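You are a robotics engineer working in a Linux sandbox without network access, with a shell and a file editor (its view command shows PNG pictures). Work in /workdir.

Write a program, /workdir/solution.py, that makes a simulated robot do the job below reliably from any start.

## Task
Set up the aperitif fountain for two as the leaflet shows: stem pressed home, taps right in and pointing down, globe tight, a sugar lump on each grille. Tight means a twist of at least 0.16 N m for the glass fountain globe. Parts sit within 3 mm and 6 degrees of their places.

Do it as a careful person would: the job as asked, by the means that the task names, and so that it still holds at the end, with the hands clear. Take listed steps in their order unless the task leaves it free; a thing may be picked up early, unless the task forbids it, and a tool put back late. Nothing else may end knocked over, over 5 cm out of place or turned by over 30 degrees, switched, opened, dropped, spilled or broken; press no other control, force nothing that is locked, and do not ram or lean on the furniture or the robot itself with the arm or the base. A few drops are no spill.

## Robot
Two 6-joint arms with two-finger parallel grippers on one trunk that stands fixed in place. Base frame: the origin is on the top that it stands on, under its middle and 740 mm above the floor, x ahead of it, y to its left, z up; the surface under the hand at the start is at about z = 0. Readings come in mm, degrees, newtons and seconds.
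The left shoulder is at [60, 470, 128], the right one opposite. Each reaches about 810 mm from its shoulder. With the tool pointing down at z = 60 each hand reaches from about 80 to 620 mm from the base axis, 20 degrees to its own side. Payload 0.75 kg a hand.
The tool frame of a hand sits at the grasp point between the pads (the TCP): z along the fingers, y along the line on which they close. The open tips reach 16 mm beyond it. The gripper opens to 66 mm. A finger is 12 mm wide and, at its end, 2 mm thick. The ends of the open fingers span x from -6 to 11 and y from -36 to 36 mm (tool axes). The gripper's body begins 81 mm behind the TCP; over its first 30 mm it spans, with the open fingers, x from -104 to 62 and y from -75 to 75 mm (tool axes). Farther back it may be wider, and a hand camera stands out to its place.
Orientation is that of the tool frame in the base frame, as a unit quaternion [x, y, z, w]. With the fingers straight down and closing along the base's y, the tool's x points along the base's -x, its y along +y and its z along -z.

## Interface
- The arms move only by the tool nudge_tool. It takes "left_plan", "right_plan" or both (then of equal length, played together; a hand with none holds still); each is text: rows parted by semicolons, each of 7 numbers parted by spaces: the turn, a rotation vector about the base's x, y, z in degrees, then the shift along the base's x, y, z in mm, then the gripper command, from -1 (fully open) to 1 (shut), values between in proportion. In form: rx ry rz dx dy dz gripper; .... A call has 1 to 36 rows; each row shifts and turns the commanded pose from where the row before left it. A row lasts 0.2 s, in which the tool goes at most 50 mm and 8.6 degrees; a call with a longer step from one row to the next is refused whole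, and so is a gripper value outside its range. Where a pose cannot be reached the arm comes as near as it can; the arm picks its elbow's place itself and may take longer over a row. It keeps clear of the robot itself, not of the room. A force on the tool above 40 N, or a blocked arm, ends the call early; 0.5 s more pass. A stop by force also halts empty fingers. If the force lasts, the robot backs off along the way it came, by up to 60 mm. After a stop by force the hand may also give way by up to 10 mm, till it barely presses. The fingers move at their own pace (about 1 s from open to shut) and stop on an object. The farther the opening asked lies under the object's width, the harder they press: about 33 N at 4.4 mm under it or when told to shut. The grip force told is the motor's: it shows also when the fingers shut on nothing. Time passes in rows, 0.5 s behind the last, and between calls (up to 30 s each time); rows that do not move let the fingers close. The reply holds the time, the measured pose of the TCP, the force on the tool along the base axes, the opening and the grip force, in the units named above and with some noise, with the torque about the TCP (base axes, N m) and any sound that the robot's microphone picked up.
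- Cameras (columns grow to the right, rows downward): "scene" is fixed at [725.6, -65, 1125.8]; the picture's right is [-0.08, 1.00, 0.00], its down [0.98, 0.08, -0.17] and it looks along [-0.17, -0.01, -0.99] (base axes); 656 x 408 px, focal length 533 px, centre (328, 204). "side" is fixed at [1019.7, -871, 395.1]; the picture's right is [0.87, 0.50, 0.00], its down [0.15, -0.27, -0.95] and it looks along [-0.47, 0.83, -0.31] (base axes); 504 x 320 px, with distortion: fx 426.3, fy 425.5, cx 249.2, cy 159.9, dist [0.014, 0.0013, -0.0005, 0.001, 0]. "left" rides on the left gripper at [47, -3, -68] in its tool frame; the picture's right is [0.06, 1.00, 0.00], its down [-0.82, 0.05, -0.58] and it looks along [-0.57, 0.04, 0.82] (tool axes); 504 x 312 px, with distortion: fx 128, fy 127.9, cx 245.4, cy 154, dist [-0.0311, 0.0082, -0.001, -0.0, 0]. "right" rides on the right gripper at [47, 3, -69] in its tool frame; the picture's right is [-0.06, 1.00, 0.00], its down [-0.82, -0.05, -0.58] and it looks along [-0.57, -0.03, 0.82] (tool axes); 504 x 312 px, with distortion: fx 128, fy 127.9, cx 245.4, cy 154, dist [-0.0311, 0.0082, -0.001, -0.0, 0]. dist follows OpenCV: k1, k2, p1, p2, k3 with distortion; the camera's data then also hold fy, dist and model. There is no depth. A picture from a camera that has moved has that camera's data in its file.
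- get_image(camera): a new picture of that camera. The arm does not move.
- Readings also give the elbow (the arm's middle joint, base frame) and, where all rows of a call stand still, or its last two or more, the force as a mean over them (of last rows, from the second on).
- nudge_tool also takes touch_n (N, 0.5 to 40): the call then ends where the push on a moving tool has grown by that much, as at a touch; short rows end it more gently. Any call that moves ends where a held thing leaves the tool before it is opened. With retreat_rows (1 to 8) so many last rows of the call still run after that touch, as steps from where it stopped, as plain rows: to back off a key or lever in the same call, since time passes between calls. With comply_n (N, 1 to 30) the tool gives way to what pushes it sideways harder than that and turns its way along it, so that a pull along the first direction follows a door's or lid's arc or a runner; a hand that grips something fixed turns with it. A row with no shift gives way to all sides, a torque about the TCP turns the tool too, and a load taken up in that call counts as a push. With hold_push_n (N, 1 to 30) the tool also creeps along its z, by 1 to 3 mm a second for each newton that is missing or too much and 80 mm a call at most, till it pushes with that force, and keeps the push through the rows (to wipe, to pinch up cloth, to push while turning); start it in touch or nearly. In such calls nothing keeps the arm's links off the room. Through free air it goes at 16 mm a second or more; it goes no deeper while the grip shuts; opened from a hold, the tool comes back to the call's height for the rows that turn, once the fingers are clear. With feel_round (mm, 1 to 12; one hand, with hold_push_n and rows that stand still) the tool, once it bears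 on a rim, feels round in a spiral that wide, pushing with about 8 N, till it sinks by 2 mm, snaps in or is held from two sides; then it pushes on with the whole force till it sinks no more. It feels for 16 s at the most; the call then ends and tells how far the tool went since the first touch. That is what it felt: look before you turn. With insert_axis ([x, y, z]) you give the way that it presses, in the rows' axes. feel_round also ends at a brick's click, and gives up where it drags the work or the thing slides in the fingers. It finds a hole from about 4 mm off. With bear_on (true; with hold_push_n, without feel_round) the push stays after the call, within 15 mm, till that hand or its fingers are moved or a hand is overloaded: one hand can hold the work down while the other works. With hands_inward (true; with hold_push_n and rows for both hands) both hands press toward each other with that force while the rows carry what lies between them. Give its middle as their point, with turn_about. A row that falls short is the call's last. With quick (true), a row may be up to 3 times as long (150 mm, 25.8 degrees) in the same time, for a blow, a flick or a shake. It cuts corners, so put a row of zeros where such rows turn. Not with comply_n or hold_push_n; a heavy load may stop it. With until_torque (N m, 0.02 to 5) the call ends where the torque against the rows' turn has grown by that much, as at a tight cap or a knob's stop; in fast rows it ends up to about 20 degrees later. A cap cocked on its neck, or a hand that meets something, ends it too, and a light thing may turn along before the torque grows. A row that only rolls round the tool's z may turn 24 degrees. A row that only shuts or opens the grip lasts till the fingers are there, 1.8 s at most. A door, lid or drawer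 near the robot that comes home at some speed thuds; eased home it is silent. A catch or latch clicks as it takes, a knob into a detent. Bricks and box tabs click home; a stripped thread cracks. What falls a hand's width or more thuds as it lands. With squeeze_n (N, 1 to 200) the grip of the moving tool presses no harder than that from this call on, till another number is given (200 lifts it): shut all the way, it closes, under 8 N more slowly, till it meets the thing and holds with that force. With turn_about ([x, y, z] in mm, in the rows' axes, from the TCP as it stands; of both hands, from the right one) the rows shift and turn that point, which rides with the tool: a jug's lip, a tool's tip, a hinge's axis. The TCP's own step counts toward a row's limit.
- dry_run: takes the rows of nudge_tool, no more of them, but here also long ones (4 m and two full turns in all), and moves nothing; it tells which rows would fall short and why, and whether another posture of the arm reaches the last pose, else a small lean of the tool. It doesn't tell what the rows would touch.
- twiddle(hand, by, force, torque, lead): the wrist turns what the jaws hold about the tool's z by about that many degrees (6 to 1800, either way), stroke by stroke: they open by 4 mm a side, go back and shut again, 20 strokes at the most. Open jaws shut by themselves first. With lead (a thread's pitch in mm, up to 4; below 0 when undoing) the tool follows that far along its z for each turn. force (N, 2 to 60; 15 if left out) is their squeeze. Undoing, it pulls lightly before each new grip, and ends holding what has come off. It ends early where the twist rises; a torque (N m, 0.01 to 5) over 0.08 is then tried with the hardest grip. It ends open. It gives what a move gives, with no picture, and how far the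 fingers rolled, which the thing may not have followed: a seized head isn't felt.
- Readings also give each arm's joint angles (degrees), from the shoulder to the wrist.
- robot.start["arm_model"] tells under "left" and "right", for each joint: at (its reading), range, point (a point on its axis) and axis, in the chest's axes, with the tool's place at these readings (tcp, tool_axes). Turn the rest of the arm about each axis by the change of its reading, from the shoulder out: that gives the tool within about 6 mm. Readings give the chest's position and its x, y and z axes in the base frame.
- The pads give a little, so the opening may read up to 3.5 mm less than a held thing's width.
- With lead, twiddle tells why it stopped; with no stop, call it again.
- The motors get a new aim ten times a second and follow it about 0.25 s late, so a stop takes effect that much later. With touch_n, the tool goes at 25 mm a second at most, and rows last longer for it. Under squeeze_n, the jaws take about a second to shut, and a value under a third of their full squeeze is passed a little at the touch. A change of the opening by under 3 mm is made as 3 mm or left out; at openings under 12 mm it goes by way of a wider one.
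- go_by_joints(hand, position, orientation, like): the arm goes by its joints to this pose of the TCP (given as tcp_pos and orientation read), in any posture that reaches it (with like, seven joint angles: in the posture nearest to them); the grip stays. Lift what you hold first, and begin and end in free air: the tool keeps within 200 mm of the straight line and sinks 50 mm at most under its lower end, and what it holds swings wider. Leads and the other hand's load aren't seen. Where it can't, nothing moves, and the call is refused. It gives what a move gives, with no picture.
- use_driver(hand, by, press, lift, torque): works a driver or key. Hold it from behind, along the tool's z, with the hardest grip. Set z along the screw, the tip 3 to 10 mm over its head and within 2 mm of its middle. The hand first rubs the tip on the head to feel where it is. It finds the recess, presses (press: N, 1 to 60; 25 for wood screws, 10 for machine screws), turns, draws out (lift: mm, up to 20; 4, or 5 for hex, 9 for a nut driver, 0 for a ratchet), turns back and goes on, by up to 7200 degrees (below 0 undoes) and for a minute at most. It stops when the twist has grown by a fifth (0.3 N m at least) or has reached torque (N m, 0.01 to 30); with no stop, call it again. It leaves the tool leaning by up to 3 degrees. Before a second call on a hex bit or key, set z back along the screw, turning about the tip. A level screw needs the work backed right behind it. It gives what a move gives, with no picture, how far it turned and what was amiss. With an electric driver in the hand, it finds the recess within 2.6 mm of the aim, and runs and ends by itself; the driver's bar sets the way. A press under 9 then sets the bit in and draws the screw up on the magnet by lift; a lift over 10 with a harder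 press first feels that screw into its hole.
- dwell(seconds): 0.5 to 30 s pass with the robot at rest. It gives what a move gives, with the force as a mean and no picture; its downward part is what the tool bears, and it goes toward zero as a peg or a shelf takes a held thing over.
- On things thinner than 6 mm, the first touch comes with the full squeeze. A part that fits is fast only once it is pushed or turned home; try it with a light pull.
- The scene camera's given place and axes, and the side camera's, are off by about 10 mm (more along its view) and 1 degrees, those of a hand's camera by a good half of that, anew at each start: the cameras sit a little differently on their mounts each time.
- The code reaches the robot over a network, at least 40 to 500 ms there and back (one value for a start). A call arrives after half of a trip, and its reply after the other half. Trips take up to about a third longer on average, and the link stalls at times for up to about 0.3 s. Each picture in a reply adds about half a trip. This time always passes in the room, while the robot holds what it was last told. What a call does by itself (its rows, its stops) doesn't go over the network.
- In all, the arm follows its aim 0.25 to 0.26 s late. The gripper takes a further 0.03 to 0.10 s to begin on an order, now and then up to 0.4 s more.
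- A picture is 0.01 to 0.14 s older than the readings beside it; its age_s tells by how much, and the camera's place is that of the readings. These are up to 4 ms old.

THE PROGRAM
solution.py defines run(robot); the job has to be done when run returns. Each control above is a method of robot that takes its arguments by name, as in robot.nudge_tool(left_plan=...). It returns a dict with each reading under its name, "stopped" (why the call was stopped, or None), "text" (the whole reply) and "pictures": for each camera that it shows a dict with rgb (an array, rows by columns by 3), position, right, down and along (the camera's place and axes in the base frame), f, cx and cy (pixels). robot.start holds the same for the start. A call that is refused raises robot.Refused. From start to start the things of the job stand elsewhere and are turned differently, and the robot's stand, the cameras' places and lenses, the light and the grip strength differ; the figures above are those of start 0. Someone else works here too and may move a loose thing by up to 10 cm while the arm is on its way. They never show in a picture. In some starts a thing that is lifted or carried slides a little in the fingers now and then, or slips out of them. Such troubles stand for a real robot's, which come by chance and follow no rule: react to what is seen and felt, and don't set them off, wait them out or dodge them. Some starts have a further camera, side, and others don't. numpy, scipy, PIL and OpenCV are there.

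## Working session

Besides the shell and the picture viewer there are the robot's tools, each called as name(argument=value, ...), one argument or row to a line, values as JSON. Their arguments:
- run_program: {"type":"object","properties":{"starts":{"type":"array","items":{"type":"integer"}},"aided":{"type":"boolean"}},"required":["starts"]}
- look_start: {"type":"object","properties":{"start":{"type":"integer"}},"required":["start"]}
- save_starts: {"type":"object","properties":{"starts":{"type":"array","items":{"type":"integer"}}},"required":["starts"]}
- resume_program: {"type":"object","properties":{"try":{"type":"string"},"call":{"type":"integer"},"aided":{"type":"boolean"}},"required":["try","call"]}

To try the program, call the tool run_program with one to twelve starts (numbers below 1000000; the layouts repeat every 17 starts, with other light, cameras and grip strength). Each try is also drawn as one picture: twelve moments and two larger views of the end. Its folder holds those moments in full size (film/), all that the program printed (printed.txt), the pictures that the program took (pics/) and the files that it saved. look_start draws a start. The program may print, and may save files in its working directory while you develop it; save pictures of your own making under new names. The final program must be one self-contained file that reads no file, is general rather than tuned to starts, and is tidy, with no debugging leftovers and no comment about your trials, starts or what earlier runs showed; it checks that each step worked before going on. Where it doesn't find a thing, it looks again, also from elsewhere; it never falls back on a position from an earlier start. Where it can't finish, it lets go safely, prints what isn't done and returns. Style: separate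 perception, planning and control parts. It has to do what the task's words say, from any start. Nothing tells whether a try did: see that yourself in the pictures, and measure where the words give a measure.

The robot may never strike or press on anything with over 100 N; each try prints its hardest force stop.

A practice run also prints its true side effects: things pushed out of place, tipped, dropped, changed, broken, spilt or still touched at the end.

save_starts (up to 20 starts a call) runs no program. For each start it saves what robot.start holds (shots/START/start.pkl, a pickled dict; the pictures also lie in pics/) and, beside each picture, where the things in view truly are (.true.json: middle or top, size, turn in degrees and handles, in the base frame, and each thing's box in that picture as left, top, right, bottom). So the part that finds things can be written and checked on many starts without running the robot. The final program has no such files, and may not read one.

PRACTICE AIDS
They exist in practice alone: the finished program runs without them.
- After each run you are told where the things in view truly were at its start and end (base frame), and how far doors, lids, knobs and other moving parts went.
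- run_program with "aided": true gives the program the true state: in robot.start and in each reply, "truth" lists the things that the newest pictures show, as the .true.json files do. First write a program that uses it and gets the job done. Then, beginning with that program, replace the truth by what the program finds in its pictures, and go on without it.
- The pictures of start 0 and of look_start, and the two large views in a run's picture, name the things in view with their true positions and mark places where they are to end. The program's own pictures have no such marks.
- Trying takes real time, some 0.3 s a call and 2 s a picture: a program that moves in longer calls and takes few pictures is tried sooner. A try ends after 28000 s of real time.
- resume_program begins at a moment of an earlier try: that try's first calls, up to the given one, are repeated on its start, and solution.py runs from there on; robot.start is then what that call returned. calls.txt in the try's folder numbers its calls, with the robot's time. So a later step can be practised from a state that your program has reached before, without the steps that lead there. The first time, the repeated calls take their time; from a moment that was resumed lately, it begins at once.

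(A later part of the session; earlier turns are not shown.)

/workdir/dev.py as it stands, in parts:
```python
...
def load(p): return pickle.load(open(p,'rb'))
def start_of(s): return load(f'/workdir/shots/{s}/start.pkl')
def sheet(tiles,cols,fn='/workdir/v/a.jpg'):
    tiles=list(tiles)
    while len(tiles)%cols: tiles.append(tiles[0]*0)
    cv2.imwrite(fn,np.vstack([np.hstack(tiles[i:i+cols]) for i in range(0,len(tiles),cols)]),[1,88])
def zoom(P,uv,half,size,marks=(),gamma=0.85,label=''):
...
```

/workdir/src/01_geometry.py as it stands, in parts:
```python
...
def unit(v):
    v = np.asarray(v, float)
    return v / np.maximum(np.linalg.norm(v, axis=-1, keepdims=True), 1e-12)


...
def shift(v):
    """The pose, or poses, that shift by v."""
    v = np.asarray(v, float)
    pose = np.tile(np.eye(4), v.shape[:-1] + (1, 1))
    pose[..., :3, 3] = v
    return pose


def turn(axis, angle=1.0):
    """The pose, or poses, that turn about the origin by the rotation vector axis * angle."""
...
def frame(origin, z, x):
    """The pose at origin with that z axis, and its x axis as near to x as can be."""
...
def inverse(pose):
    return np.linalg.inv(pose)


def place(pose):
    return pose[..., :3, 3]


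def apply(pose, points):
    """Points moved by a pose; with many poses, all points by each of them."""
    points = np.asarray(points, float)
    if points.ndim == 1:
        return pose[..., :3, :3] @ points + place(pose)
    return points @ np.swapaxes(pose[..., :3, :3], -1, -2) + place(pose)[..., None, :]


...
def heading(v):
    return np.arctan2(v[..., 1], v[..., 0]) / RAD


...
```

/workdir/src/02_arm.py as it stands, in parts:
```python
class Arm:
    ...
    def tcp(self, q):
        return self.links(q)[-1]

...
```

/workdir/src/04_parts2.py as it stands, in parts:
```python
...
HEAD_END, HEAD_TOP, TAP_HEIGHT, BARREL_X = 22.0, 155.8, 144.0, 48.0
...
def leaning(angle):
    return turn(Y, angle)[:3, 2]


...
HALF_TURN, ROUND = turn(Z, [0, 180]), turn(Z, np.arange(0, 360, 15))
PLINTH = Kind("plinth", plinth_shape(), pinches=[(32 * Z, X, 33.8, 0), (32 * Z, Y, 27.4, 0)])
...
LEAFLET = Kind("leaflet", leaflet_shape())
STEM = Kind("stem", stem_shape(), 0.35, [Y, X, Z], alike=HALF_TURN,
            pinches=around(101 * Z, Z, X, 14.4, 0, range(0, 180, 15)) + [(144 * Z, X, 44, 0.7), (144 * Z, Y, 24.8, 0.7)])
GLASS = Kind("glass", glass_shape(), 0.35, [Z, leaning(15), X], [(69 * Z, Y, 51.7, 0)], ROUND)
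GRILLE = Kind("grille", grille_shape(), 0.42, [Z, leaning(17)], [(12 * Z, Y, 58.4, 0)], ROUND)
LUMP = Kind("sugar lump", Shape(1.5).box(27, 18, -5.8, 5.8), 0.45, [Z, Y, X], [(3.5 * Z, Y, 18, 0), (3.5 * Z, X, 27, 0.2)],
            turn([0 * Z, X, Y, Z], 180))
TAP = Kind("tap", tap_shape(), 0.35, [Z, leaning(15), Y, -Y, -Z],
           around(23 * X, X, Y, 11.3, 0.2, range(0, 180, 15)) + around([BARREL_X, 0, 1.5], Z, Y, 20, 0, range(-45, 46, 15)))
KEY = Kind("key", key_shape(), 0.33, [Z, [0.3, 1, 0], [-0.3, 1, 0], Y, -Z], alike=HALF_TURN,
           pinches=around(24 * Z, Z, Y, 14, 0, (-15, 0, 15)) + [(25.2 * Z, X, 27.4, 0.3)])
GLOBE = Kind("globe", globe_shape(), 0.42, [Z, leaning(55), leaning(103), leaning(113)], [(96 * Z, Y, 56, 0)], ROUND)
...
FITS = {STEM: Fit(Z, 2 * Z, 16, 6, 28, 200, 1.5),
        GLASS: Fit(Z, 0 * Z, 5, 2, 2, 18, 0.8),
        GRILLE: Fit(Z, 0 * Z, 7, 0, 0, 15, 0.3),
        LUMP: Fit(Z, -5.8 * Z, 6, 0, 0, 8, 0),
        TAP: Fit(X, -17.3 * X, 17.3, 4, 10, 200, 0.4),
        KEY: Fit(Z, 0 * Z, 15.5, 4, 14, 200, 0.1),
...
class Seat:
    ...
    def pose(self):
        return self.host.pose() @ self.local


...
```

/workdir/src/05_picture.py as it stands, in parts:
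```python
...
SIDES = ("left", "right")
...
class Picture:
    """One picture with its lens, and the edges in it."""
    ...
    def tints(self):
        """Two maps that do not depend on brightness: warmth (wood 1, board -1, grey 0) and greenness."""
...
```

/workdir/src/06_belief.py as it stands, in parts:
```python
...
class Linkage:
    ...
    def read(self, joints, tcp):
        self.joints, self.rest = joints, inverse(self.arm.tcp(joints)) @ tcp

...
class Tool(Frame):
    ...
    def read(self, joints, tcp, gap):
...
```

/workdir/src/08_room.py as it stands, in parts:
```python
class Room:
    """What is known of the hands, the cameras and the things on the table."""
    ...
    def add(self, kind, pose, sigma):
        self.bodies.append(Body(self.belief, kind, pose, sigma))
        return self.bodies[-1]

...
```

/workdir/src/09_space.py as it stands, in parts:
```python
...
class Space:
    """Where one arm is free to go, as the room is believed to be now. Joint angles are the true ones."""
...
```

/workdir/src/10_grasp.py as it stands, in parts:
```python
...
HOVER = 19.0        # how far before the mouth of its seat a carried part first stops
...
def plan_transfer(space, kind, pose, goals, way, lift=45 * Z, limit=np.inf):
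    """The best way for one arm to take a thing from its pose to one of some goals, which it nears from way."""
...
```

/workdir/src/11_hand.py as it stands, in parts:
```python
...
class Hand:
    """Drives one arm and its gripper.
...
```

```bash
cd /workdir
cat > t8.py <<'EOF'
exec(open('/workdir/dev.py').read())
def truth(s):
    th={}
    for c in ['scene','side','left','right']:
        try: d=json.load(open(f'/workdir/shots/{s}/pics/000_{c}.true.json'))
        except: continue
        for t in d['things']:
            if 'size' in t: th[(t['name'],str(t.get('centre')))]=t
    return list(th.values())
def make_room(s,move=(0,0)):
    st=start_of(s); room=Room(st); sg=np.zeros(6)
    for k in SIDES: room.tools[k].read(Hand.PARKED,room.tools[k].parent.arm.tcp(Hand.PARKED),66)
    for t in truth(s):
        n=t['name']; pose=shift(np.array(t['centre'])*[1,1,0])@turn(Z,t['yaw'])
        if 'plinth' in n: pl=room.add(PLINTH,shift([*move,0])@pose,sg)
        elif 'leaflet' in n: room.add(LEAFLET,pose@turn(Z,-90)@shift(96*X),sg)
    return room,pl
def rest(kind,up,xy,yaw):
    u=inverse(frame(np.zeros(3),up,X if abs(unit(up)[0])<0.7 else Z))@shift(-kind.shape.middle)
    return shift([*xy,-apply(u,kind.shape.hull)[:,2].min()])@turn(Z,yaw)@u
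def evaluate(s,move=(0,0)):
    room,pl=make_room(s,move); P=pl.pose(); S=P@shift(20*Z); out={}
    ends=HALF_TURN if P[0,0]>0 else HALF_TURN[::-1]
    def go(kind,goal,ups):
        res=[]; fit=FITS[kind]; way=goal[:3,:3]@fit.way*(fit.depth+HOVER)
        for up in ups:
            r=[]
            for k,sg in (('left',1),('right',-1)):
                sp=Space(room,k,alone=True)
                c=np.array([plan_transfer(sp,kind,rest(kind,up,(520,300*sg),a),goal[None],way).cost for a in (range(0,360,45) if kind is TAP or up is not Z else (0,60,120) if kind in (KEY,LUMP) else (0,))])
                r.append('%4.1f(%d)'%(c.min(),(c<7).sum()))
            res.append('/'.join(r))
        out.setdefault(kind.name,[]).append(res)
    go(STEM,S,[Y]); room.add(STEM,S,np.zeros(6))
    for kind,f,ups in ((GLASS,lambda e:P@e@shift([70,0,19.5]),[Z,X]),(GRILLE,lambda e:P@e@shift([70,0,94.5]),[Z]),(LUMP,lambda e:P@e@shift([70,0,110.3]),[Z]),
        (TAP,lambda e:S@e@shift([22,0,144]),[leaning(15),Y,-Y]),(KEY,lambda e:S@e@shift([70,0,141]),[Z,Y])):
        for e in ends: go(kind,f(e),ups)
        for e in ends: room.add(kind,f(e),np.zeros(6))
    go(GLOBE,S@shift(HEAD_TOP*Z),[Z,leaning(55),leaning(108)])
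    return out,P
if __name__=='__main__':
  for a in eval(sys.argv[1]):
    t=time.time(); o,P=evaluate(*a); print(a,place(P),round(heading(P[:3,0])),round(time.time()-t),'s')
    for k,v in o.items(): print('   %-10s'%k,' || '.join('  '.join(res) for res in v),flush=True)
EOF
export OMP_NUM_THREADS=1; (python3 t8.py "[(9,),(10,),(16,)]" > /tmp/a.txt &  python3 t8.py "[(0,),(14,),(10,(-40,0))]" > /tmp/b.txt; wait); cat /tmp/a.txt /tmp/b.txt
```

```text
(9,) [479. -17.   0.] -10 30 s
   stem        0.1(8)/ 0.1(8)
   glass       1.6(1)/ 0.0(1)   0.6(8)/ 0.0(8) ||  0.0(1)/ 0.0(1)   0.0(8)/ 0.0(8)
   grille      inf(0)/ 1.6(1) ||  1.6(1)/ 0.6(1)
   sugar lump  inf(0)/ 2.3(2) ||  2.1(2)/ 1.5(3)
   tap         inf(0)/ 1.7(6)   1.5(8)/ inf(0)   inf(0)/ 1.0(8) ||  2.1(6)/ 0.0(8)   inf(0)/ 1.1(8)   1.0(8)/ inf(0)
   key         inf(0)/ 0.8(3)   inf(0)/ 1.5(8) ||  0.3(3)/ 0.4(3)   1.5(8)/ 1.6(8)
   globe       0.1(1)/ 0.0(1)   0.0(8)/ 0.0(8)   0.0(8)/ 0.0(8)
(10,) [546. -11.   0.] -28 27 s
   stem        1.0(7)/ 0.5(8)
   glass       inf(0)/ 0.2(1)   inf(0)/ 0.0(8) ||  0.0(1)/ 2.3(1)   0.0(8)/ 2.3(8)
   grille      inf(0)/ 1.9(1) ||  0.6(1)/ inf(0)
   sugar lump  inf(0)/ 2.4(2) ||  1.6(3)/ inf(0)
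   tap         inf(0)/ inf(0)   inf(0)/ inf(0)   inf(0)/ 1.0(8) ||  0.0(8)/ inf(0)   inf(0)/ 2.0(8)   1.2(8)/ inf(0)
   key         inf(0)/ 0.9(2)   inf(0)/ 1.6(8) ||  1.2(3)/ 2.8(2)   2.4(8)/ 3.1(8)
   globe       0.5(1)/ 0.2(1)   0.0(8)/ 0.0(8)   0.0(8)/ 0.0(8)
(16,) [534. -16.   0.] -170 32 s
   stem        0.1(8)/ 0.3(8)
   glass       1.0(1)/ inf(0)   0.7(8)/ inf(0) ||  0.8(1)/ 0.0(1)   0.4(8)/ 0.0(8)
   grille      inf(0)/ inf(0) ||  inf(0)/ 0.6(1)
   sugar lump  inf(0)/ inf(0) ||  2.7(2)/ 1.5(3)
   tap         inf(0)/ inf(0)   1.2(8)/ inf(0)   inf(0)/ 2.4(8) ||  3.4(4)/ 0.0(8)   inf(0)/ 1.0(8)   1.0(8)/ inf(0)
   key         inf(0)/ inf(0)   1.8(8)/ inf(0) ||  0.6(3)/ 0.4(3)   1.6(8)/ 1.5(8)
   globe       0.5(1)/ 0.0(1)   0.0(8)/ 0.0(8)   0.0(8)/ 0.0(8)
(0,) [503. -35.   0.] 3 25 s
   stem        0.1(8)/ 0.1(8)
   glass       0.9(1)/ 0.8(1)   0.5(8)/ 0.4(8) ||  0.0(1)/ 0.0(1)   0.0(8)/ 0.0(8)
   grille      inf(0)/ inf(0) ||  0.7(1)/ 0.6(1)
   sugar lump  inf(0)/ inf(0) ||  2.1(2)/ 1.5(3)
   tap         inf(0)/ 3.0(4)   1.2(8)/ inf(0)   inf(0)/ 1.2(8) ||  2.0(6)/ 0.0(8)   inf(0)/ 1.0(8)   1.0(8)/ inf(0)
   key         inf(0)/ 1.6(2)   2.1(8)/ 1.8(8) ||  0.3(3)/ 0.3(3)   1.5(8)/ 1.5(8)
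   globe       0.4(1)/ 0.0(1)   0.1(8)/ 0.0(8)   0.1(8)/ 0.0(8)
(14,) [545.   4.   0.] -135 18 s
   stem        0.9(8)/ 3.3(4)
   glass       0.0(1)/ inf(0)   0.0(8)/ inf(0) ||  inf(0)/ 0.0(1)   inf(0)/ 0.0(8)
   grille      0.7(1)/ inf(0) ||  inf(0)/ 0.6(1)
   sugar lump  2.9(2)/ inf(0) ||  inf(0)/ 1.8(3)
   tap         2.1(5)/ inf(0)   1.2(8)/ inf(0)   inf(0)/ inf(0) ||  inf(0)/ 0.0(8)   inf(0)/ 1.3(6)   inf(0)/ inf(0)
   key         0.5(3)/ inf(0)   1.8(8)/ inf(0) ||  inf(0)/ 1.3(3)   inf(0)/ inf(0)
   globe       0.2(1)/ 0.4(1)   0.0(8)/ 0.0(8)   0.0(8)/ 0.0(8)
(10, (-40, 0)) [506. -11.   0.] -28 37 s
   stem        0.6(8)/ 0.5(8)
   glass       inf(0)/ 0.0(1)   inf(0)/ 0.0(8) ||  0.0(1)/ inf(0)   0.0(8)/ inf(0)
   grille      inf(0)/ 0.7(1) ||  0.6(1)/ inf(0)
   sugar lump  inf(0)/ 2.2(2) ||  1.5(3)/ inf(0)
   tap         inf(0)/ 2.4(5)   inf(0)/ inf(0)   inf(0)/ 1.1(8) ||  0.0(8)/ inf(0)   inf(0)/ 3.9(8)   1.1(8)/ inf(0)
   key         inf(0)/ 0.4(3)   inf(0)/ 1.7(8) ||  1.2(3)/ 2.6(2)   1.5(8)/ 2.8(8)
   globe       0.0(1)/ 0.0(1)   0.0(8)/ 0.0(8)   0.0(8)/ 0.0(8)
```

```bash
cd /workdir && ls runs/013_start3 runs/013_start3/pics | head -30; grep -v "glide\|travel\|settle\|jaws" runs/013_start3/trace.txt | sed -n '/checkpoint.*glass/,/checkpoint.*grille/p' | cut -c1-190 | head -70
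```

```text
runs/013_start3:
calls.txt
ck
film
film.png
log.pkl
ov
pics
printed.txt
solution.py
trace.txt

runs/013_start3/pics:
000_left.json
000_left.png
000_right.json
000_right.png
000_scene.json
000_scene.png
000_side.json
000_side.png
003_left.json
003_left.png
004_right.json
004_right.png
005_scene.json
005_scene.png
008_left.json
008_left.png
011_left.json
== checkpoint 64 glass
  look 66 right board:0.60 grille:0.57 lump:0.79 tap:0.48 key:0.42 globe:0.75 (0.8s)
  look 68 right plinth:0.59 board:0.87 board:0.60 grille:0.64 tap:0.58 glass:0.26 tap:0.09 stem:0.51 globe:0.56 (1.0s)
inspected glass [512.0, -185.0, 49.0] 60.00 0 est [ 511.71 -188.48   50.13] -2.73 2.12
  look 70 left plinth:0.63 board:0.41 board:0.72 grille:0.65 tap:0.69 (0.7s)
  look 72 left plinth:0.65 board:0.39 board:0.82 glass:0.34 grille:0.46 tap:0.26 grille:0.75 stem:0.44 globe:0.71 (0.9s)
inspected glass [493.0, 183.0, 49.0] 4.00 0 est [492.74 180.61  48.46] 4.06 3.63
costs [[0.04 1.22]
 [0.43 0.  ]]
plan right 0.04 51.70 tilt at goal 59.94 x up 0.87 [ 0.93 -3.48 68.77]
  look 76 right plinth:0.64 board:0.62 board:0.73 glass:0.55 grille:0.68 tap:0.49 glass:0.58 grille:0.60 stem:0.51 globe:0.78 (0.8s)
taken [-0.24  0.91  0.43  0.08  0.02  0.  ]
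  look 81 right plinth:0.64 board:0.53 board:0.70 glass:0.47 grille:0.62 tap:0.50 glass:0.50 grille:0.63 tap:0.55 stem:0.58 globe:0.76 (1.0s)
lifted [-0.1  -0.26  2.6  -7.26  0.01  0.2 ] [512.0, -184.0, 93.0] 60.00 0 est [ 514.06 -182.94   93.24] -33.03 8.01
  look 83 right plinth:0.68 board:0.77 glass:0.53 glass:0.55 grille:0.69 tap:0.49 key:0.43 stem:0.35 (0.9s)
  look 85 left plinth:0.65 board:0.56 glass:0.26 grille:0.49 tap:0.22 glass:0.90 stem:0.52 globe:0.44 (1.1s)
  look 87 right plinth:0.68 board:0.75 glass:0.61 glass:0.56 grille:0.68 tap:0.71 key:0.40 stem:0.35 (0.8s)
  look 88 left plinth:0.64 board:0.54 glass:0.29 grille:0.49 glass:0.77 stem:0.51 globe:0.41 (1.1s)
brought [ 0.66 -0.18  7.58  0.75 -0.7   0.22] [513.0, 16.0, 70.0] 80.00 8 est [515.06  19.09  68.28] -11.99 1.02 [447.0, 36.0, 19.0] -12.00 0 est [446.66  34.58  19.16] -12.22 0.08
== checkpoint 88 brought
  look 99 right plinth:0.71 board:0.76 glass:0.63 glass:0.60 grille:0.71 tap:0.60 key:0.40 stem:0.33 (0.8s)
  look 100 left plinth:0.63 board:0.49 glass:0.23 grille:0.43 tap:0.14 glass:0.76 stem:0.53 globe:0.44 (0.9s)
  look 110 right plinth:0.69 board:0.76 glass:0.49 glass:0.57 grille:0.72 tap:0.60 key:0.38 stem:0.35 (0.9s)
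  look 111 left plinth:0.65 board:0.51 glass:0.28 grille:0.45 glass:0.75 stem:0.51 globe:0.42 (0.9s)
  look 123 right plinth:0.70 board:0.75 glass:0.56 glass:0.59 grille:0.69 tap:0.53 key:0.40 stem:0.34 (0.7s)
  look 124 left plinth:0.66 board:0.53 glass:0.23 grille:0.51 tap:0.28 glass:0.76 stem:0.50 globe:0.47 (0.8s)
  look 136 right plinth:0.65 board:0.72 glass:0.45 glass:0.58 grille:0.70 tap:0.55 key:0.47 stem:0.42 (0.8s)
  look 137 left plinth:0.66 board:0.52 glass:0.28 grille:0.47 glass:0.71 stem:0.50 globe:0.45 (0.9s)
  look 150 right plinth:0.67 board:0.76 glass:0.52 glass:0.57 grille:0.72 tap:0.55 key:0.34 stem:0.44 (0.7s)
  look 151 left plinth:0.64 board:0.55 glass:0.22 grille:0.48 tap:0.22 glass:0.70 stem:0.50 globe:0.42 (0.8s)
inserted [-1.41  5.3   1.29  1.61  1.3  -0.73]
  look 167 left plinth:0.64 board:0.50 glass:0.33 grille:0.45 tap:0.28 glass:0.67 stem:0.50 globe:0.43 (0.8s)
  look 168 right plinth:0.67 board:0.88 board:0.75 glass:0.39 glass:0.56 grille:0.65 tap:0.54 stem:0.49 (0.9s)
released [-1.38  2.83  0.81 -1.27  1.06 -0.63] [516.0, 17.0, 66.0] 79.00 17 est [515.19  23.64  61.45] -12.84 1.72 [447.0, 36.0, 19.0] -12.00 0 est [446.61  34.56  19.11] -12.20 0.14
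== checkpoint 170 glass
costs [[0.]]
plan left 0.00 51.70 tilt at goal 20.05 x up 0.34 [-2.91  0.   71.14]
  look 172 left plinth:0.54 board:0.61 glass:0.53 grille:0.63 lump:0.65 tap:0.49 key:0.41 (0.8s)
taken [-0.08 -0.    0.48  0.    0.13  0.  ]
  look 182 left plinth:0.60 board:0.61 glass:0.50 grille:0.52 lump:0.66 tap:0.53 key:0.39 (0.8s)
lifted [ 1.93 -0.39  0.82  0.3  -1.87  0.29] [492.0, 183.0, 93.0] 4.00 0 est [491.54 183.13  92.67] -100.33 1.97
  look 185 left plinth:0.67 board:0.35 board:0.69 glass:0.20 glass:0.57 stem:0.18 globe:0.69 (1.0s)
  look 187 right plinth:0.61 board:0.75 glass:0.30 glass:0.43 tap:0.54 stem:0.51 (0.8s)
  look 190 left plinth:0.68 board:0.31 board:0.67 glass:0.61 stem:0.26 globe:0.61 (0.8s)
  look 191 right plinth:0.61 board:0.73 glass:0.33 glass:0.51 tap:0.53 stem:0.54 (0.9s)
brought [ 2.62 -1.94 12.15  1.11 -1.54 -0.02] [380.0, 48.0, 73.0] 93.00 1 est [379.06  46.38  72.69] -12.20 1.84 [447.0, 36.0, 19.0] -12.00 0 est [446.57  34.49  19.09] -12.16 0.14
== checkpoint 191 brought
inserted [ 4.4   2.63  0.67  0.35 -1.15 -0.2 ]
  look 206 left plinth:0.70 board:0.33 board:0.70 glass:0.25 glass:0.68 stem:0.37 globe:0.61 (0.8s)
  look 207 right plinth:0.61 board:0.73 glass:0.30 glass:0.43 tap:0.57 stem:0.60 (0.8s)
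released [ 4.8   1.98  1.06  2.92 -3.84  0.22] [378.0, 50.0, 61.0] 93.00 0 est [380.16  48.81  61.47] -12.02 4.76 [447.0, 36.0, 19.0] -12.00 0 est [446.6   34.5   19.08] -12.15 0.15
== checkpoint 210 grille
```

```bash
cd /workdir && cat > g1.py <<'EOF'
exec(open('/workdir/dev.py').read())
from PIL import Image
def pic(run,n):
    f=glob.glob(f'/workdir/runs/{run}/pics/{n:03d}_*.json'); f=[x for x in f if 'true' not in x][0]; d=json.load(open(f))
    d['rgb']=np.array(Image.open(f[:-4]+'png').convert('RGB')); return Picture(f.split('_')[-1][:-5],d)
if __name__=='__main__':
    tiles=[]
    for n in sys.argv[2:]:
        P=pic(sys.argv[1],int(n)); a=zoom(P,(250,156),150,(600,600),label=n)
        g=P.tints[1]; Q=copy.copy(P); Q.rgb=np.repeat(np.clip(60+g*3500,0,255)[...,None],3,2); tiles+=[a,zoom(Q,(250,156),150,(600,600),gamma=1)]
    sheet(tiles,4)
EOF
python3 g1.py 013_start3 68 81 87 88 190 191
```

```text
Traceback (most recent call last):
  File "/workdir/g1.py", line 9, in <module>
    P=pic(sys.argv[1],int(n)); a=zoom(P,(250,156),150,(600,600),label=n)
  File "/workdir/g1.py", line 4, in pic
    f=glob.glob(f'/workdir/runs/{run}/pics/{n:03d}_*.json'); f=[x for x in f if 'true' not in x][0]; d=json.load(open(f))
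                                                               ~~~~~~~~~~~~~~~~~~~~~~~~~~~~~~~~~^^^
IndexError: list index out of range
```

View /workdir/v/a.jpg

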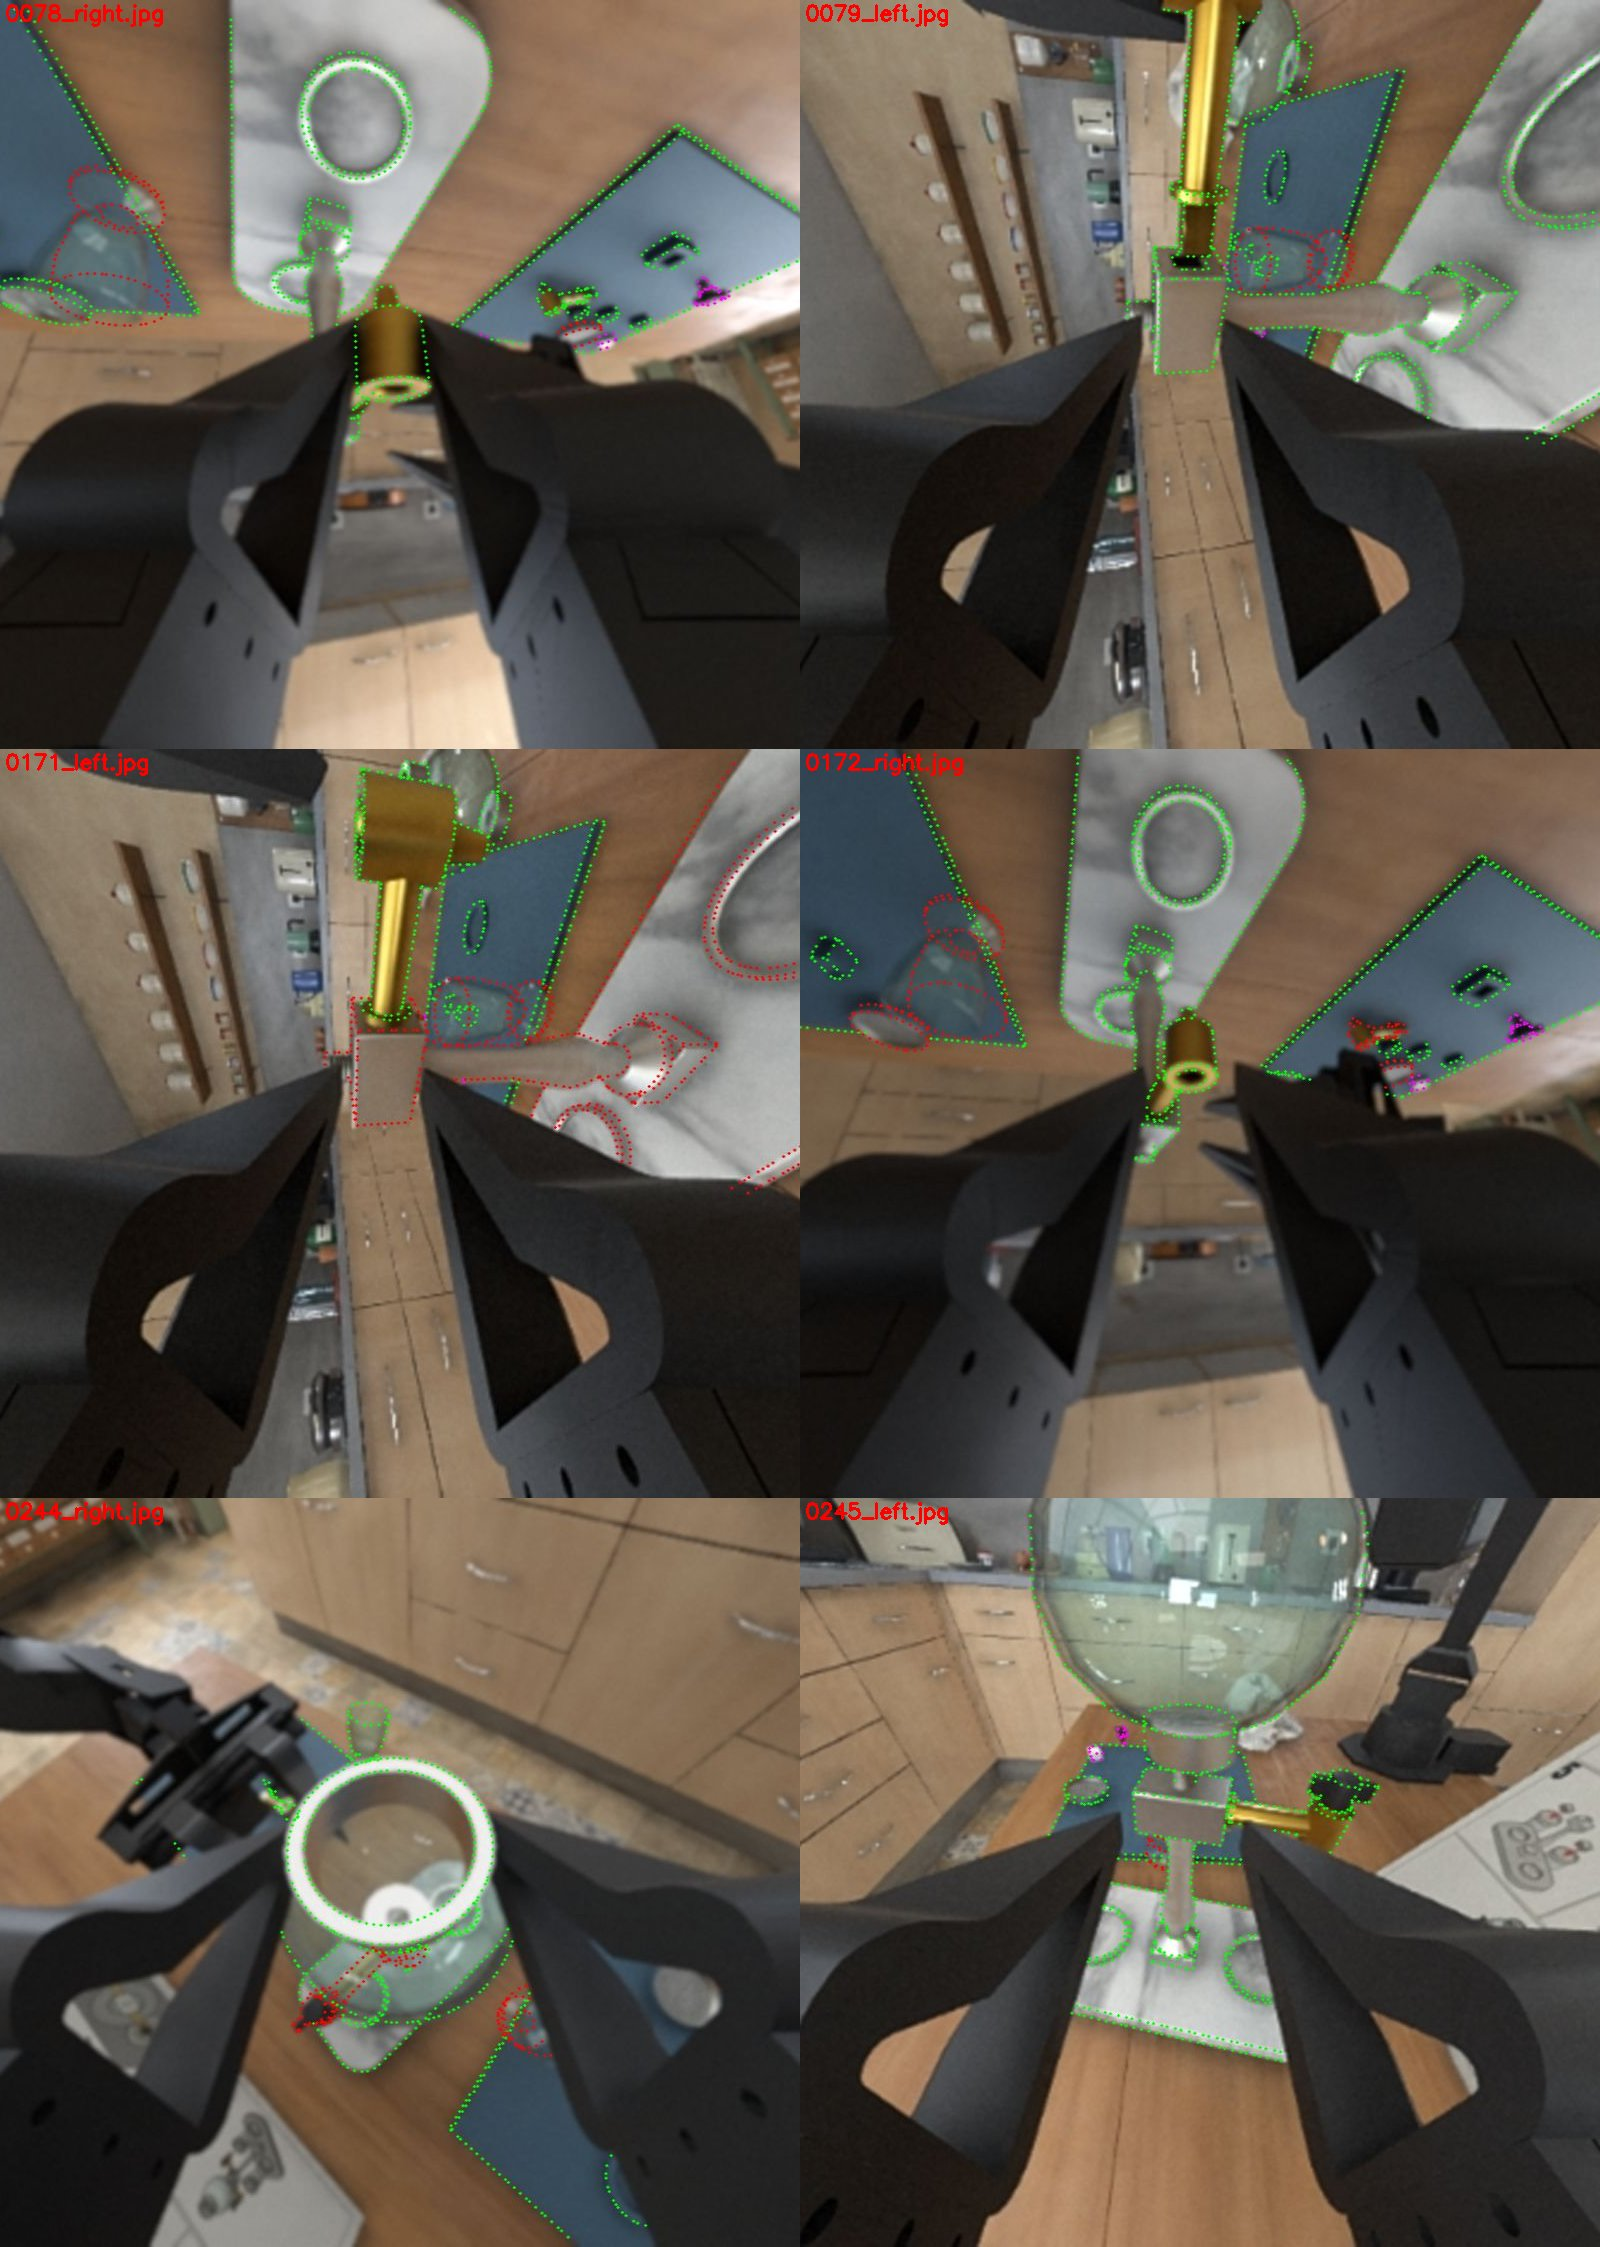

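```bash
cd /workdir && ls runs/013_start3/pics/*.png | xargs -n1 basename | tr '\n' ' '; grep -c get_image runs/013_start3/calls.txt; grep get_image runs/013_start3/calls.txt | head -24 | cut -d' ' -f1 | tr '\n' ' '
```

```text
000_left.png 000_right.png 000_scene.png 000_side.png 003_left.png 004_right.png 005_scene.png 008_left.png 011_left.png 014_left.png 022_left.png 026_left.png 029_right.png 031_left.png 032_right.png 048_left.png 049_right.png 074_left.png 075_right.png 081_right.png 084_right.png 087_left.png 089_left.png 095_right.png 101_right.png 103_right.png 106_left.png 108_right.png 109_left.png 121_right.png 122_left.png 133_right.png 135_left.png 148_right.png 149_left.png 162_right.png 163_left.png 177_right.png 178_left.png 196_left.png 197_right.png 202_left.png 213_left.png 217_left.png 219_right.png 222_left.png 223_right.png 239_left.png 240_right.png 246_right.png 249_right.png 251_left.png 253_left.png 257_right.png 262_right.png 264_right.png 266_left.png 269_right.png 270_left.png 281_right.png 282_left.png 292_right.png 293_left.png 304_right.png 305_left.png 319_left.png 320_right.png 325_left.png 331_left.png 335_left.png 337_right.png 339_left.png 340_right.png 350_left.png 351_right.png 367_left.png 368_right.png 374_right.png 376_right.png 378_left.png 380_left.png 383_right.png 391_right.png 393_right.png 395_left.png 398_right.png 399_left.png 411_right.png 412_left.png 424_left.png 425_right.png 430_left.png 88
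3 4 5 7 9 11 18 21 23 25 26 39 40 61 62 66 68 70 72 76 81 83 85 87 
```

```bash
cd /workdir && python3 - <<'EOF'
s=open('g1.py').read()
s=s.replace("""    f=glob.glob(f'/workdir/runs/{run}/pics/{n:03d}_*.json'); f=[x for x in f if 'true' not in x][0]; d=json.load(open(f))""","""    ns=[int(l.split()[0]) for l in open(f'/workdir/runs/{run}/calls.txt') if 'get_image' in l]
    fs=sorted((x for x in glob.glob(f'/workdir/runs/{run}/pics/*.json') if 'true' not in x and '/000_' not in x),key=lambda x:int(x.split('/')[-1].split('_')[0])); f=fs[ns.index(n)]; d=json.load(open(f))""")
s=s.replace("(600,600)","(400,400)")
open('g1.py','w').write(s)
EOF
python3 g1.py 013_start3 68 81 87 88 190 191
```

```text
(no output)
```

View /workdir/v/a.jpg

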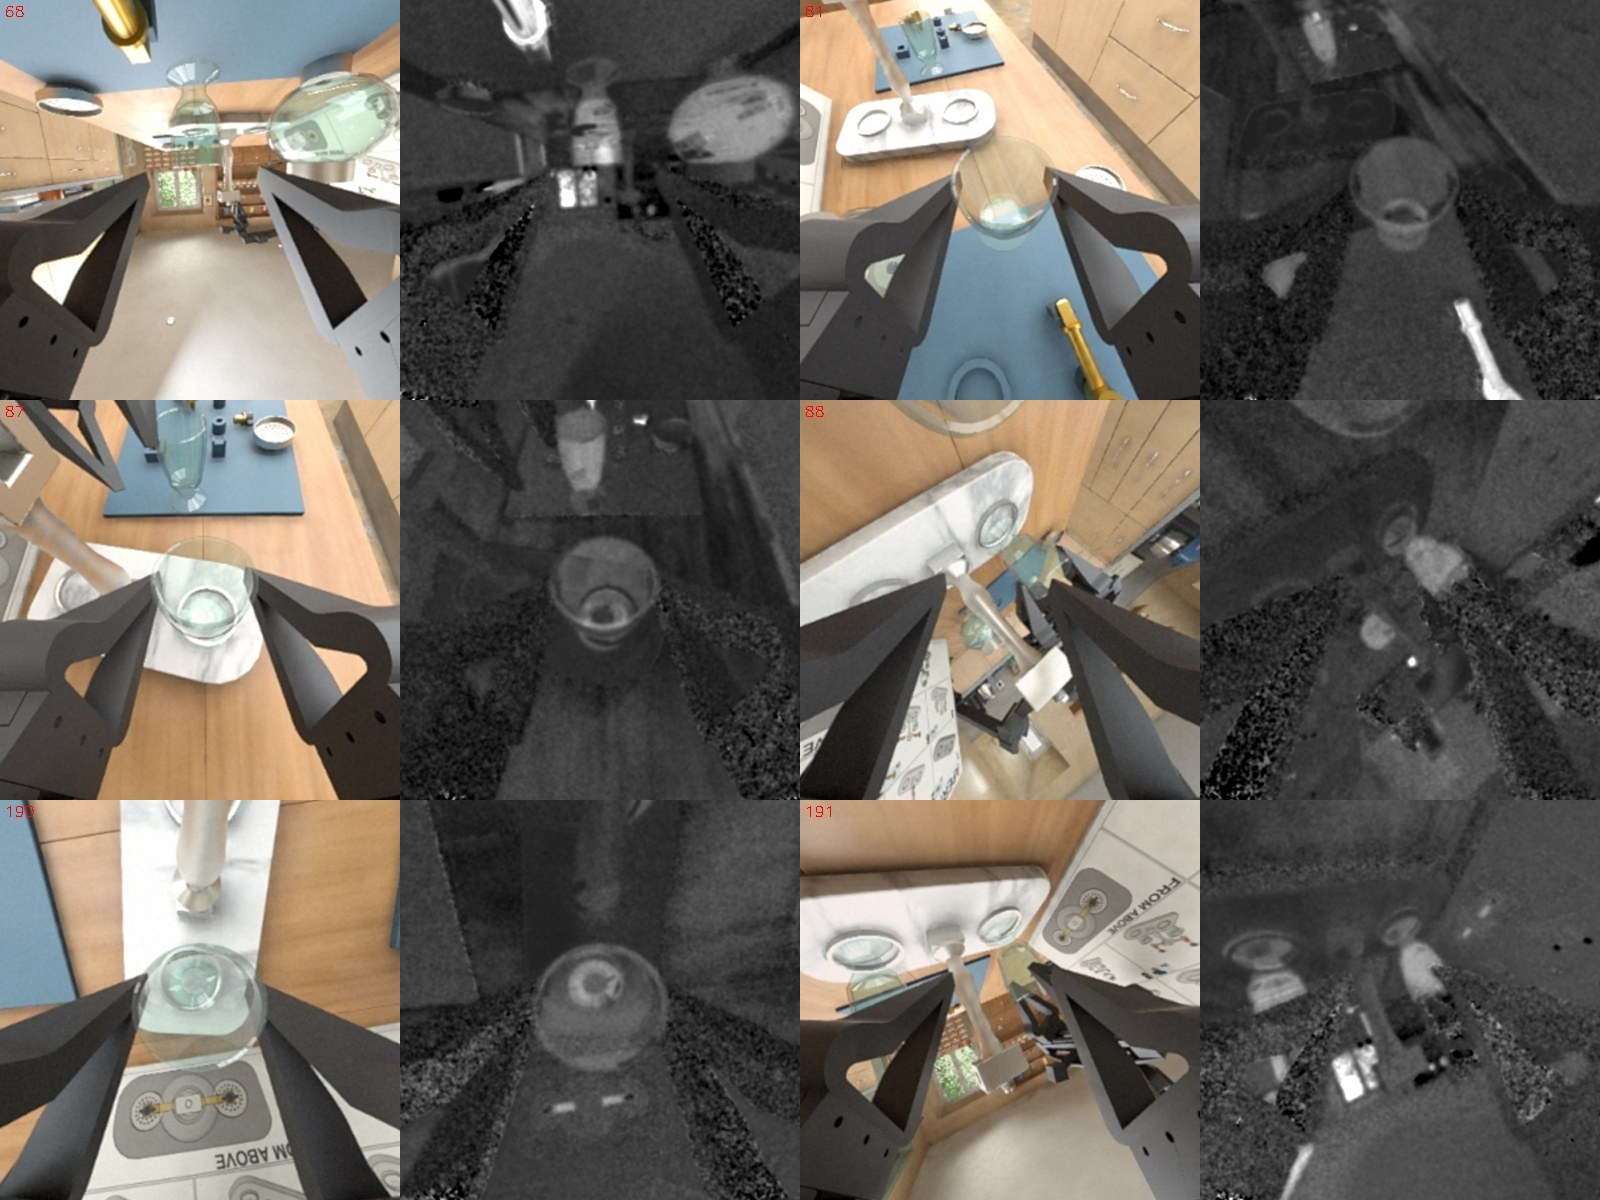

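```bash
cd /workdir && sed -n '/checkpoint 6[0-9] tap\|checkpoint [0-9]* tap/,/released/p' runs/016_start9/trace.txt | sed 's/ sur .*//; s/board:[0-9.]* //g; s/ T \[.*gap/ gap/' | sed -n '/brought/,/released/p' | cut -c1-150 | head -75
```

```text
brought [21.73 -0.35 -0.53 -0.5   0.04  1.15] [416.0, -7.0, 158.0] 173.00 1 est [416.1   -6.72 159.58] 171.70 0.63 [479.0, -17.0, 19.0] -10.00 0 est [
== checkpoint 79 brought
    settle 84 r 1.7 [-0.3 -1.  -1.4  0.3  0.1  0.2]
    glide 85 r miss [-2.6  1.2  0.5  0.2  0.3  0.1] push 0.00 F [-5.9 -5.1 -1.4] gap 18.90
    glide 86 r miss [-4.2  3.2  0.6  0.1  0.4  0.3] push 0.00 F [-6.3 -6.8 -1. ] gap 18.90
    glide 87 r miss [-3.7  2.9 -0.8  0.1  0.3  0.6] push 3.00 F [-2.8  8.1 -0.1] gap 18.90
    glide 88 r miss [-4.   2.6 -0.4  0.   0.4  0.5] push 4.00 F [-8.5  0.4 -4.9] gap 18.90
    glide 90 r miss [ 0.2  0.9 -2.5 -0.3  0.4 -0.2] push 0.00 F [ 1.8  3.7 -1.2] gap 18.90
  look 91 right plinth:0.63 glass:0.16 grille:0.45 tap:0.46 grille:0.31 tap:0.36 stem:0.51 (0.7s)
  look 92 left plinth:0.55 glass:0.29 tap:0.58 stem:0.51 globe:0.56 (0.9s)
    settle 97 r 0.4 [-0.6  0.  -0.  -0.3  0.1 -0.2]
    glide 98 r miss [-1.5  0.9 -0.7 -0.3  0.2  0.1] push 0.00 F [-4.6 -5.6 -1.5] gap 18.90
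    glide 99 r miss [-4.2  1.7 -0.4 -0.1  0.3 -0.1] push 0.00 F [-2.5  2.3  0.5] gap 18.90
    glide 100 r miss [-4.1  1.6 -0.8 -0.1  0.4 -0.1] push 3.00 F [-7.1  0.2 -3.4] gap 18.90
    glide 101 r miss [-3.8  1.1 -0.3  0.   0.3  0.1] push 4.00 F [-6.4 -1.5 -3.5] gap 18.90
    glide 103 r miss [-0.5  0.  -1.2 -0.2  0.3  0. ] push 0.00 F [ 3.1  6.  -0.4] gap 18.90
    settle 105 r 0.4 [ 0.4 -0.4 -0.6  0.2 -0.3  0.1]
    glide 106 r miss [-3.3  1.   0.3  0.2  0.   0.1] push 0.00 F [-4.8 -4.3 -2.3] gap 18.90
    glide 107 r miss [-4.3  2.3  0.3  0.1  0.3  0.2] push 0.00 F [-5.5 -5.8 -1.5] gap 18.90
    glide 108 r miss [-4.1  2.1 -0.  -0.1  0.3  0.5] push 3.00 F [-6.7 -0.2  0.7] gap 18.90
    glide 109 r miss [-4.1  2.  -0.2 -0.2  0.3  0.5] push 4.00 F [-7.8  1.2  1.8] gap 18.90
    glide 111 r miss [ 0.3  0.3 -2.9 -0.7  0.2  0.1] push 0.00 F [ 3.3  7.  -0.6] gap 18.90
  look 112 right plinth:0.65 glass:0.16 grille:0.45 tap:0.47 grille:0.33 tap:0.35 stem:0.51 (0.9s)
  look 113 left plinth:0.55 glass:0.22 tap:0.56 stem:0.47 globe:0.57 (1.0s)
    settle 115 r 0.7 [-0.3  0.8 -0.  -0.1  0.3 -0.1]
    glide 116 r miss [-1.8  0.6  0.9 -0.2 -0.1  0.2] push 0.00 F [0.9 4.3 0.3] gap 18.90
    glide 117 r miss [-3.9  2.2  1.   0.   0.3 -0.1] push 0.00 F [-5.  -3.9  0. ] gap 18.90
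    glide 118 r miss [-4.1  2.   0.7  0.   0.4  0. ] push 3.00 F [-4.8  3.7 -1.1] gap 18.90
    glide 119 r miss [-3.6  1.6  1.2 -0.1  0.4 -0. ] push 4.00 F [-5.8  0.4 -3. ] gap 18.90
    glide 121 r miss [-0.5  0.3 -2.3 -0.2  0.2  0.1] push 0.00 F [ 2.8  5.6 -0.4] gap 18.90
    settle 126 r 0.8 [-0.4 -0.5 -0.5 -0.2  0.   0.1]
    glide 127 r miss [-2.3  3.1  1.1  0.1  0.3  0.1] push 0.00 F [-4.3 -5.2 -3.3] gap 18.90
    glide 128 r miss [-4.2  2.8  0.2 -0.1  0.4  0.4] push 0.00 F [-0.6  4.9  1.8] gap 18.90
    glide 129 r miss [-4.1  2.6  0.4 -0.1  0.4  0.4] push 3.00 F [-3.5  4.9 -1.6] gap 18.90
    glide 130 r miss [-4.1  2.4  0.4 -0.1  0.4  0.5] push 4.00 F [-2.2  8.4  0.6] gap 18.90
    glide 132 r miss [ 0.1  0.  -1.  -0.3  0.1  0. ] push 0.00 F [ 2.7  6.6 -0.6] gap 18.90
  look 133 right plinth:0.65 glass:0.16 grille:0.45 tap:0.50 grille:0.36 tap:0.35 stem:0.50 (0.7s)
  look 134 left plinth:0.53 glass:0.26 tap:0.59 stem:0.47 globe:0.58 (0.9s)
    settle 138 r 0.3 [-0.6 -0.4 -0.3  0.4 -0.3  0.5]
    glide 139 r miss [-2.  -0.2  1.1  0.3  0.2 -0.2] push 0.00 F [-4.2 -5.9 -2.1] gap 18.90
    glide 140 r miss [-4.3  0.6  0.6  0.3  0.4 -0.2] push 0.00 F [-6.9 -7.  -1.5] gap 18.90
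    glide 141 r miss [-4.4  0.9  0.3  0.3  0.4 -0.2] push 3.00 F [-10.   -7.2  -1.5] gap 18.90
    glide 142 r miss [-4.3  1.1  0.4  0.5  0.3 -0.5] push 4.00 F [-9.6 -4.9 -0.3] gap 18.90
    glide 144 r miss [-0.8 -0.2 -2.4 -0.2  0.2 -0.2] push 0.00 F [3.5 5.8 0. ] gap 18.90
    settle 148 r 0.7 [ 0.4  0.2  0.3 -0.5  0.  -0.6]
    glide 149 r miss [-2.3  0.9 -0.6 -0.1  0.4  0.1] push 0.00 F [ 2.   4.8 -0.1] gap 18.90
    glide 150 r miss [-2.6  1.5 -0.7  0.1  0.   0.2] push 0.00 F [-0.5 -0.1 -0.9] gap 18.90
    glide 151 r miss [-3.8  1.6 -0.8 -0.1  0.   0.3] push 0.00 F [-3.9 -3.7 -2.5] gap 18.90
    glide 152 r miss [-0.3  0.5 -0.1 -0.1 -0.3  0.4] push 3.00 F [-4.1 -3.2 -3.7] gap 18.90
inside [11.62  1.73  1.35  0.09  0.36  0.38]
== checkpoint 152 inside
    glide 153 r miss [-2.6  0.3 -0.2 -0.   0.   0.2] push 0.00 F [-2.9 -5.5 -3.1] gap 18.90
    glide 154 r miss [-1.8  0.1  0.1 -0.   0.3  0.2] push 0.00 F [-3.8 -4.8 -1.8] gap 18.90
    glide 155 r miss [-0.4  0.7 -0.   0.1  0.2 -0.1] push 0.00 F [-5.7 -8.  -3.5] gap 18.90
    glide 156 r miss [-3.5  1.1 -0.   0.1  0.1 -0.1] push 0.00 F [-4.3 -6.7 -2.7] gap 18.90
    glide 157 r miss [-3.3  1.2 -0.   0.1  0.1 -0.1] push 0.00 F [-4.3 -6.  -1.1] gap 18.90
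    glide 158 r miss [-3.5  1.6  0.2  0.2  0.3 -0.2] push 0.00 F [-7.8 -8.6 -2.1] gap 18.90
    glide 159 r miss [-4.2  2.1  0.3  0.2  0.4 -0.2] push 3.00 F [-10.2  -5.3  -1.4] gap 18.90
    glide 160 r miss [-4.5  2.2 -0.4 -0.   0.4  0.1] push 6.00 F [-12.2  -3.2  -1.8] gap 18.90
    glide 161 r miss [-3.7  1.8 -0.  -0.   0.2  0.3] push 9.00 F [-6.9  5.6 -2.4] gap 18.90
    glide 162 r miss [-2.5  2.1  0.8  0.1  0.2  0.2] push 10.00 F [-13.4  -2.8  -0.4] gap 18.90
    glide 163 r miss [-3.2  2.4  0.6  0.3 -0.2  0.3] push 10.00 F [-11.9  -0.3   0.6] gap 18.90
    glide 164 r miss [-3.9  2.5  0.7 -0.2  0.   0.2] push 10.00 F [-13.3  -0.8   0.6] gap 18.90
home [-0.32 -1.24  0.79  0.12 -0.17  0.08] 
  look 166 right plinth:0.63 glass:0.16 grille:0.50 tap:0.51 glass:0.35 grille:0.25 tap:0.34 stem:0.51 (0.8s)
  look 167 left plinth:0.30 glass:0.24 tap:0.41 stem:0.31 globe:0.61 (0.8s)
seen home [-0.34  1.22  1.69 -0.16  0.57 -0.28] [439.0, -9.0, 160.0] 171.00 1 est [437.72 -10.93 161.45] 170.37 0.61
    jaws 169 (27.9,) gap 27.90 grip 0.10
    glide 170 r miss [-1.4  1.1 -0.8 -0.1  0.1  0.1] push 0.00 F [ 0.9  1.5 -0.7] gap 27.90
  look 171 left plinth:0.31 glass:0.26 tap:0.61 stem:0.33 globe:0.57 (0.8s)
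  look 172 right plinth:0.56 glass:0.20 grille:0.31 tap:0.56 glass:0.40 grille:0.22 tap:0.26 stem:0.52 (0.8s)
released [-0.34  0.46  1.15 -0.66  1.97  0.14] [439.0, -9.0, 159.0] 171.00 2 est [437.85 -10.35 160.03] 170.78 2.11 [480.0, -16.0, 19.0] -11.00 0 est 
brought [-0.28 -0.46 24.88 -0.48  0.35 -0.81] [410.0, -4.0, 200.0] -9.00 7 est [409.31  -5.4  200.08] 170.21 2.71 [480.0, -16.0, 19.0] -11.00 0 est [4
== checkpoint 197 brought
    settle 202 l 2.5 [ 1.9 -0.1  5.  -0.2 -0.   0.1]
```

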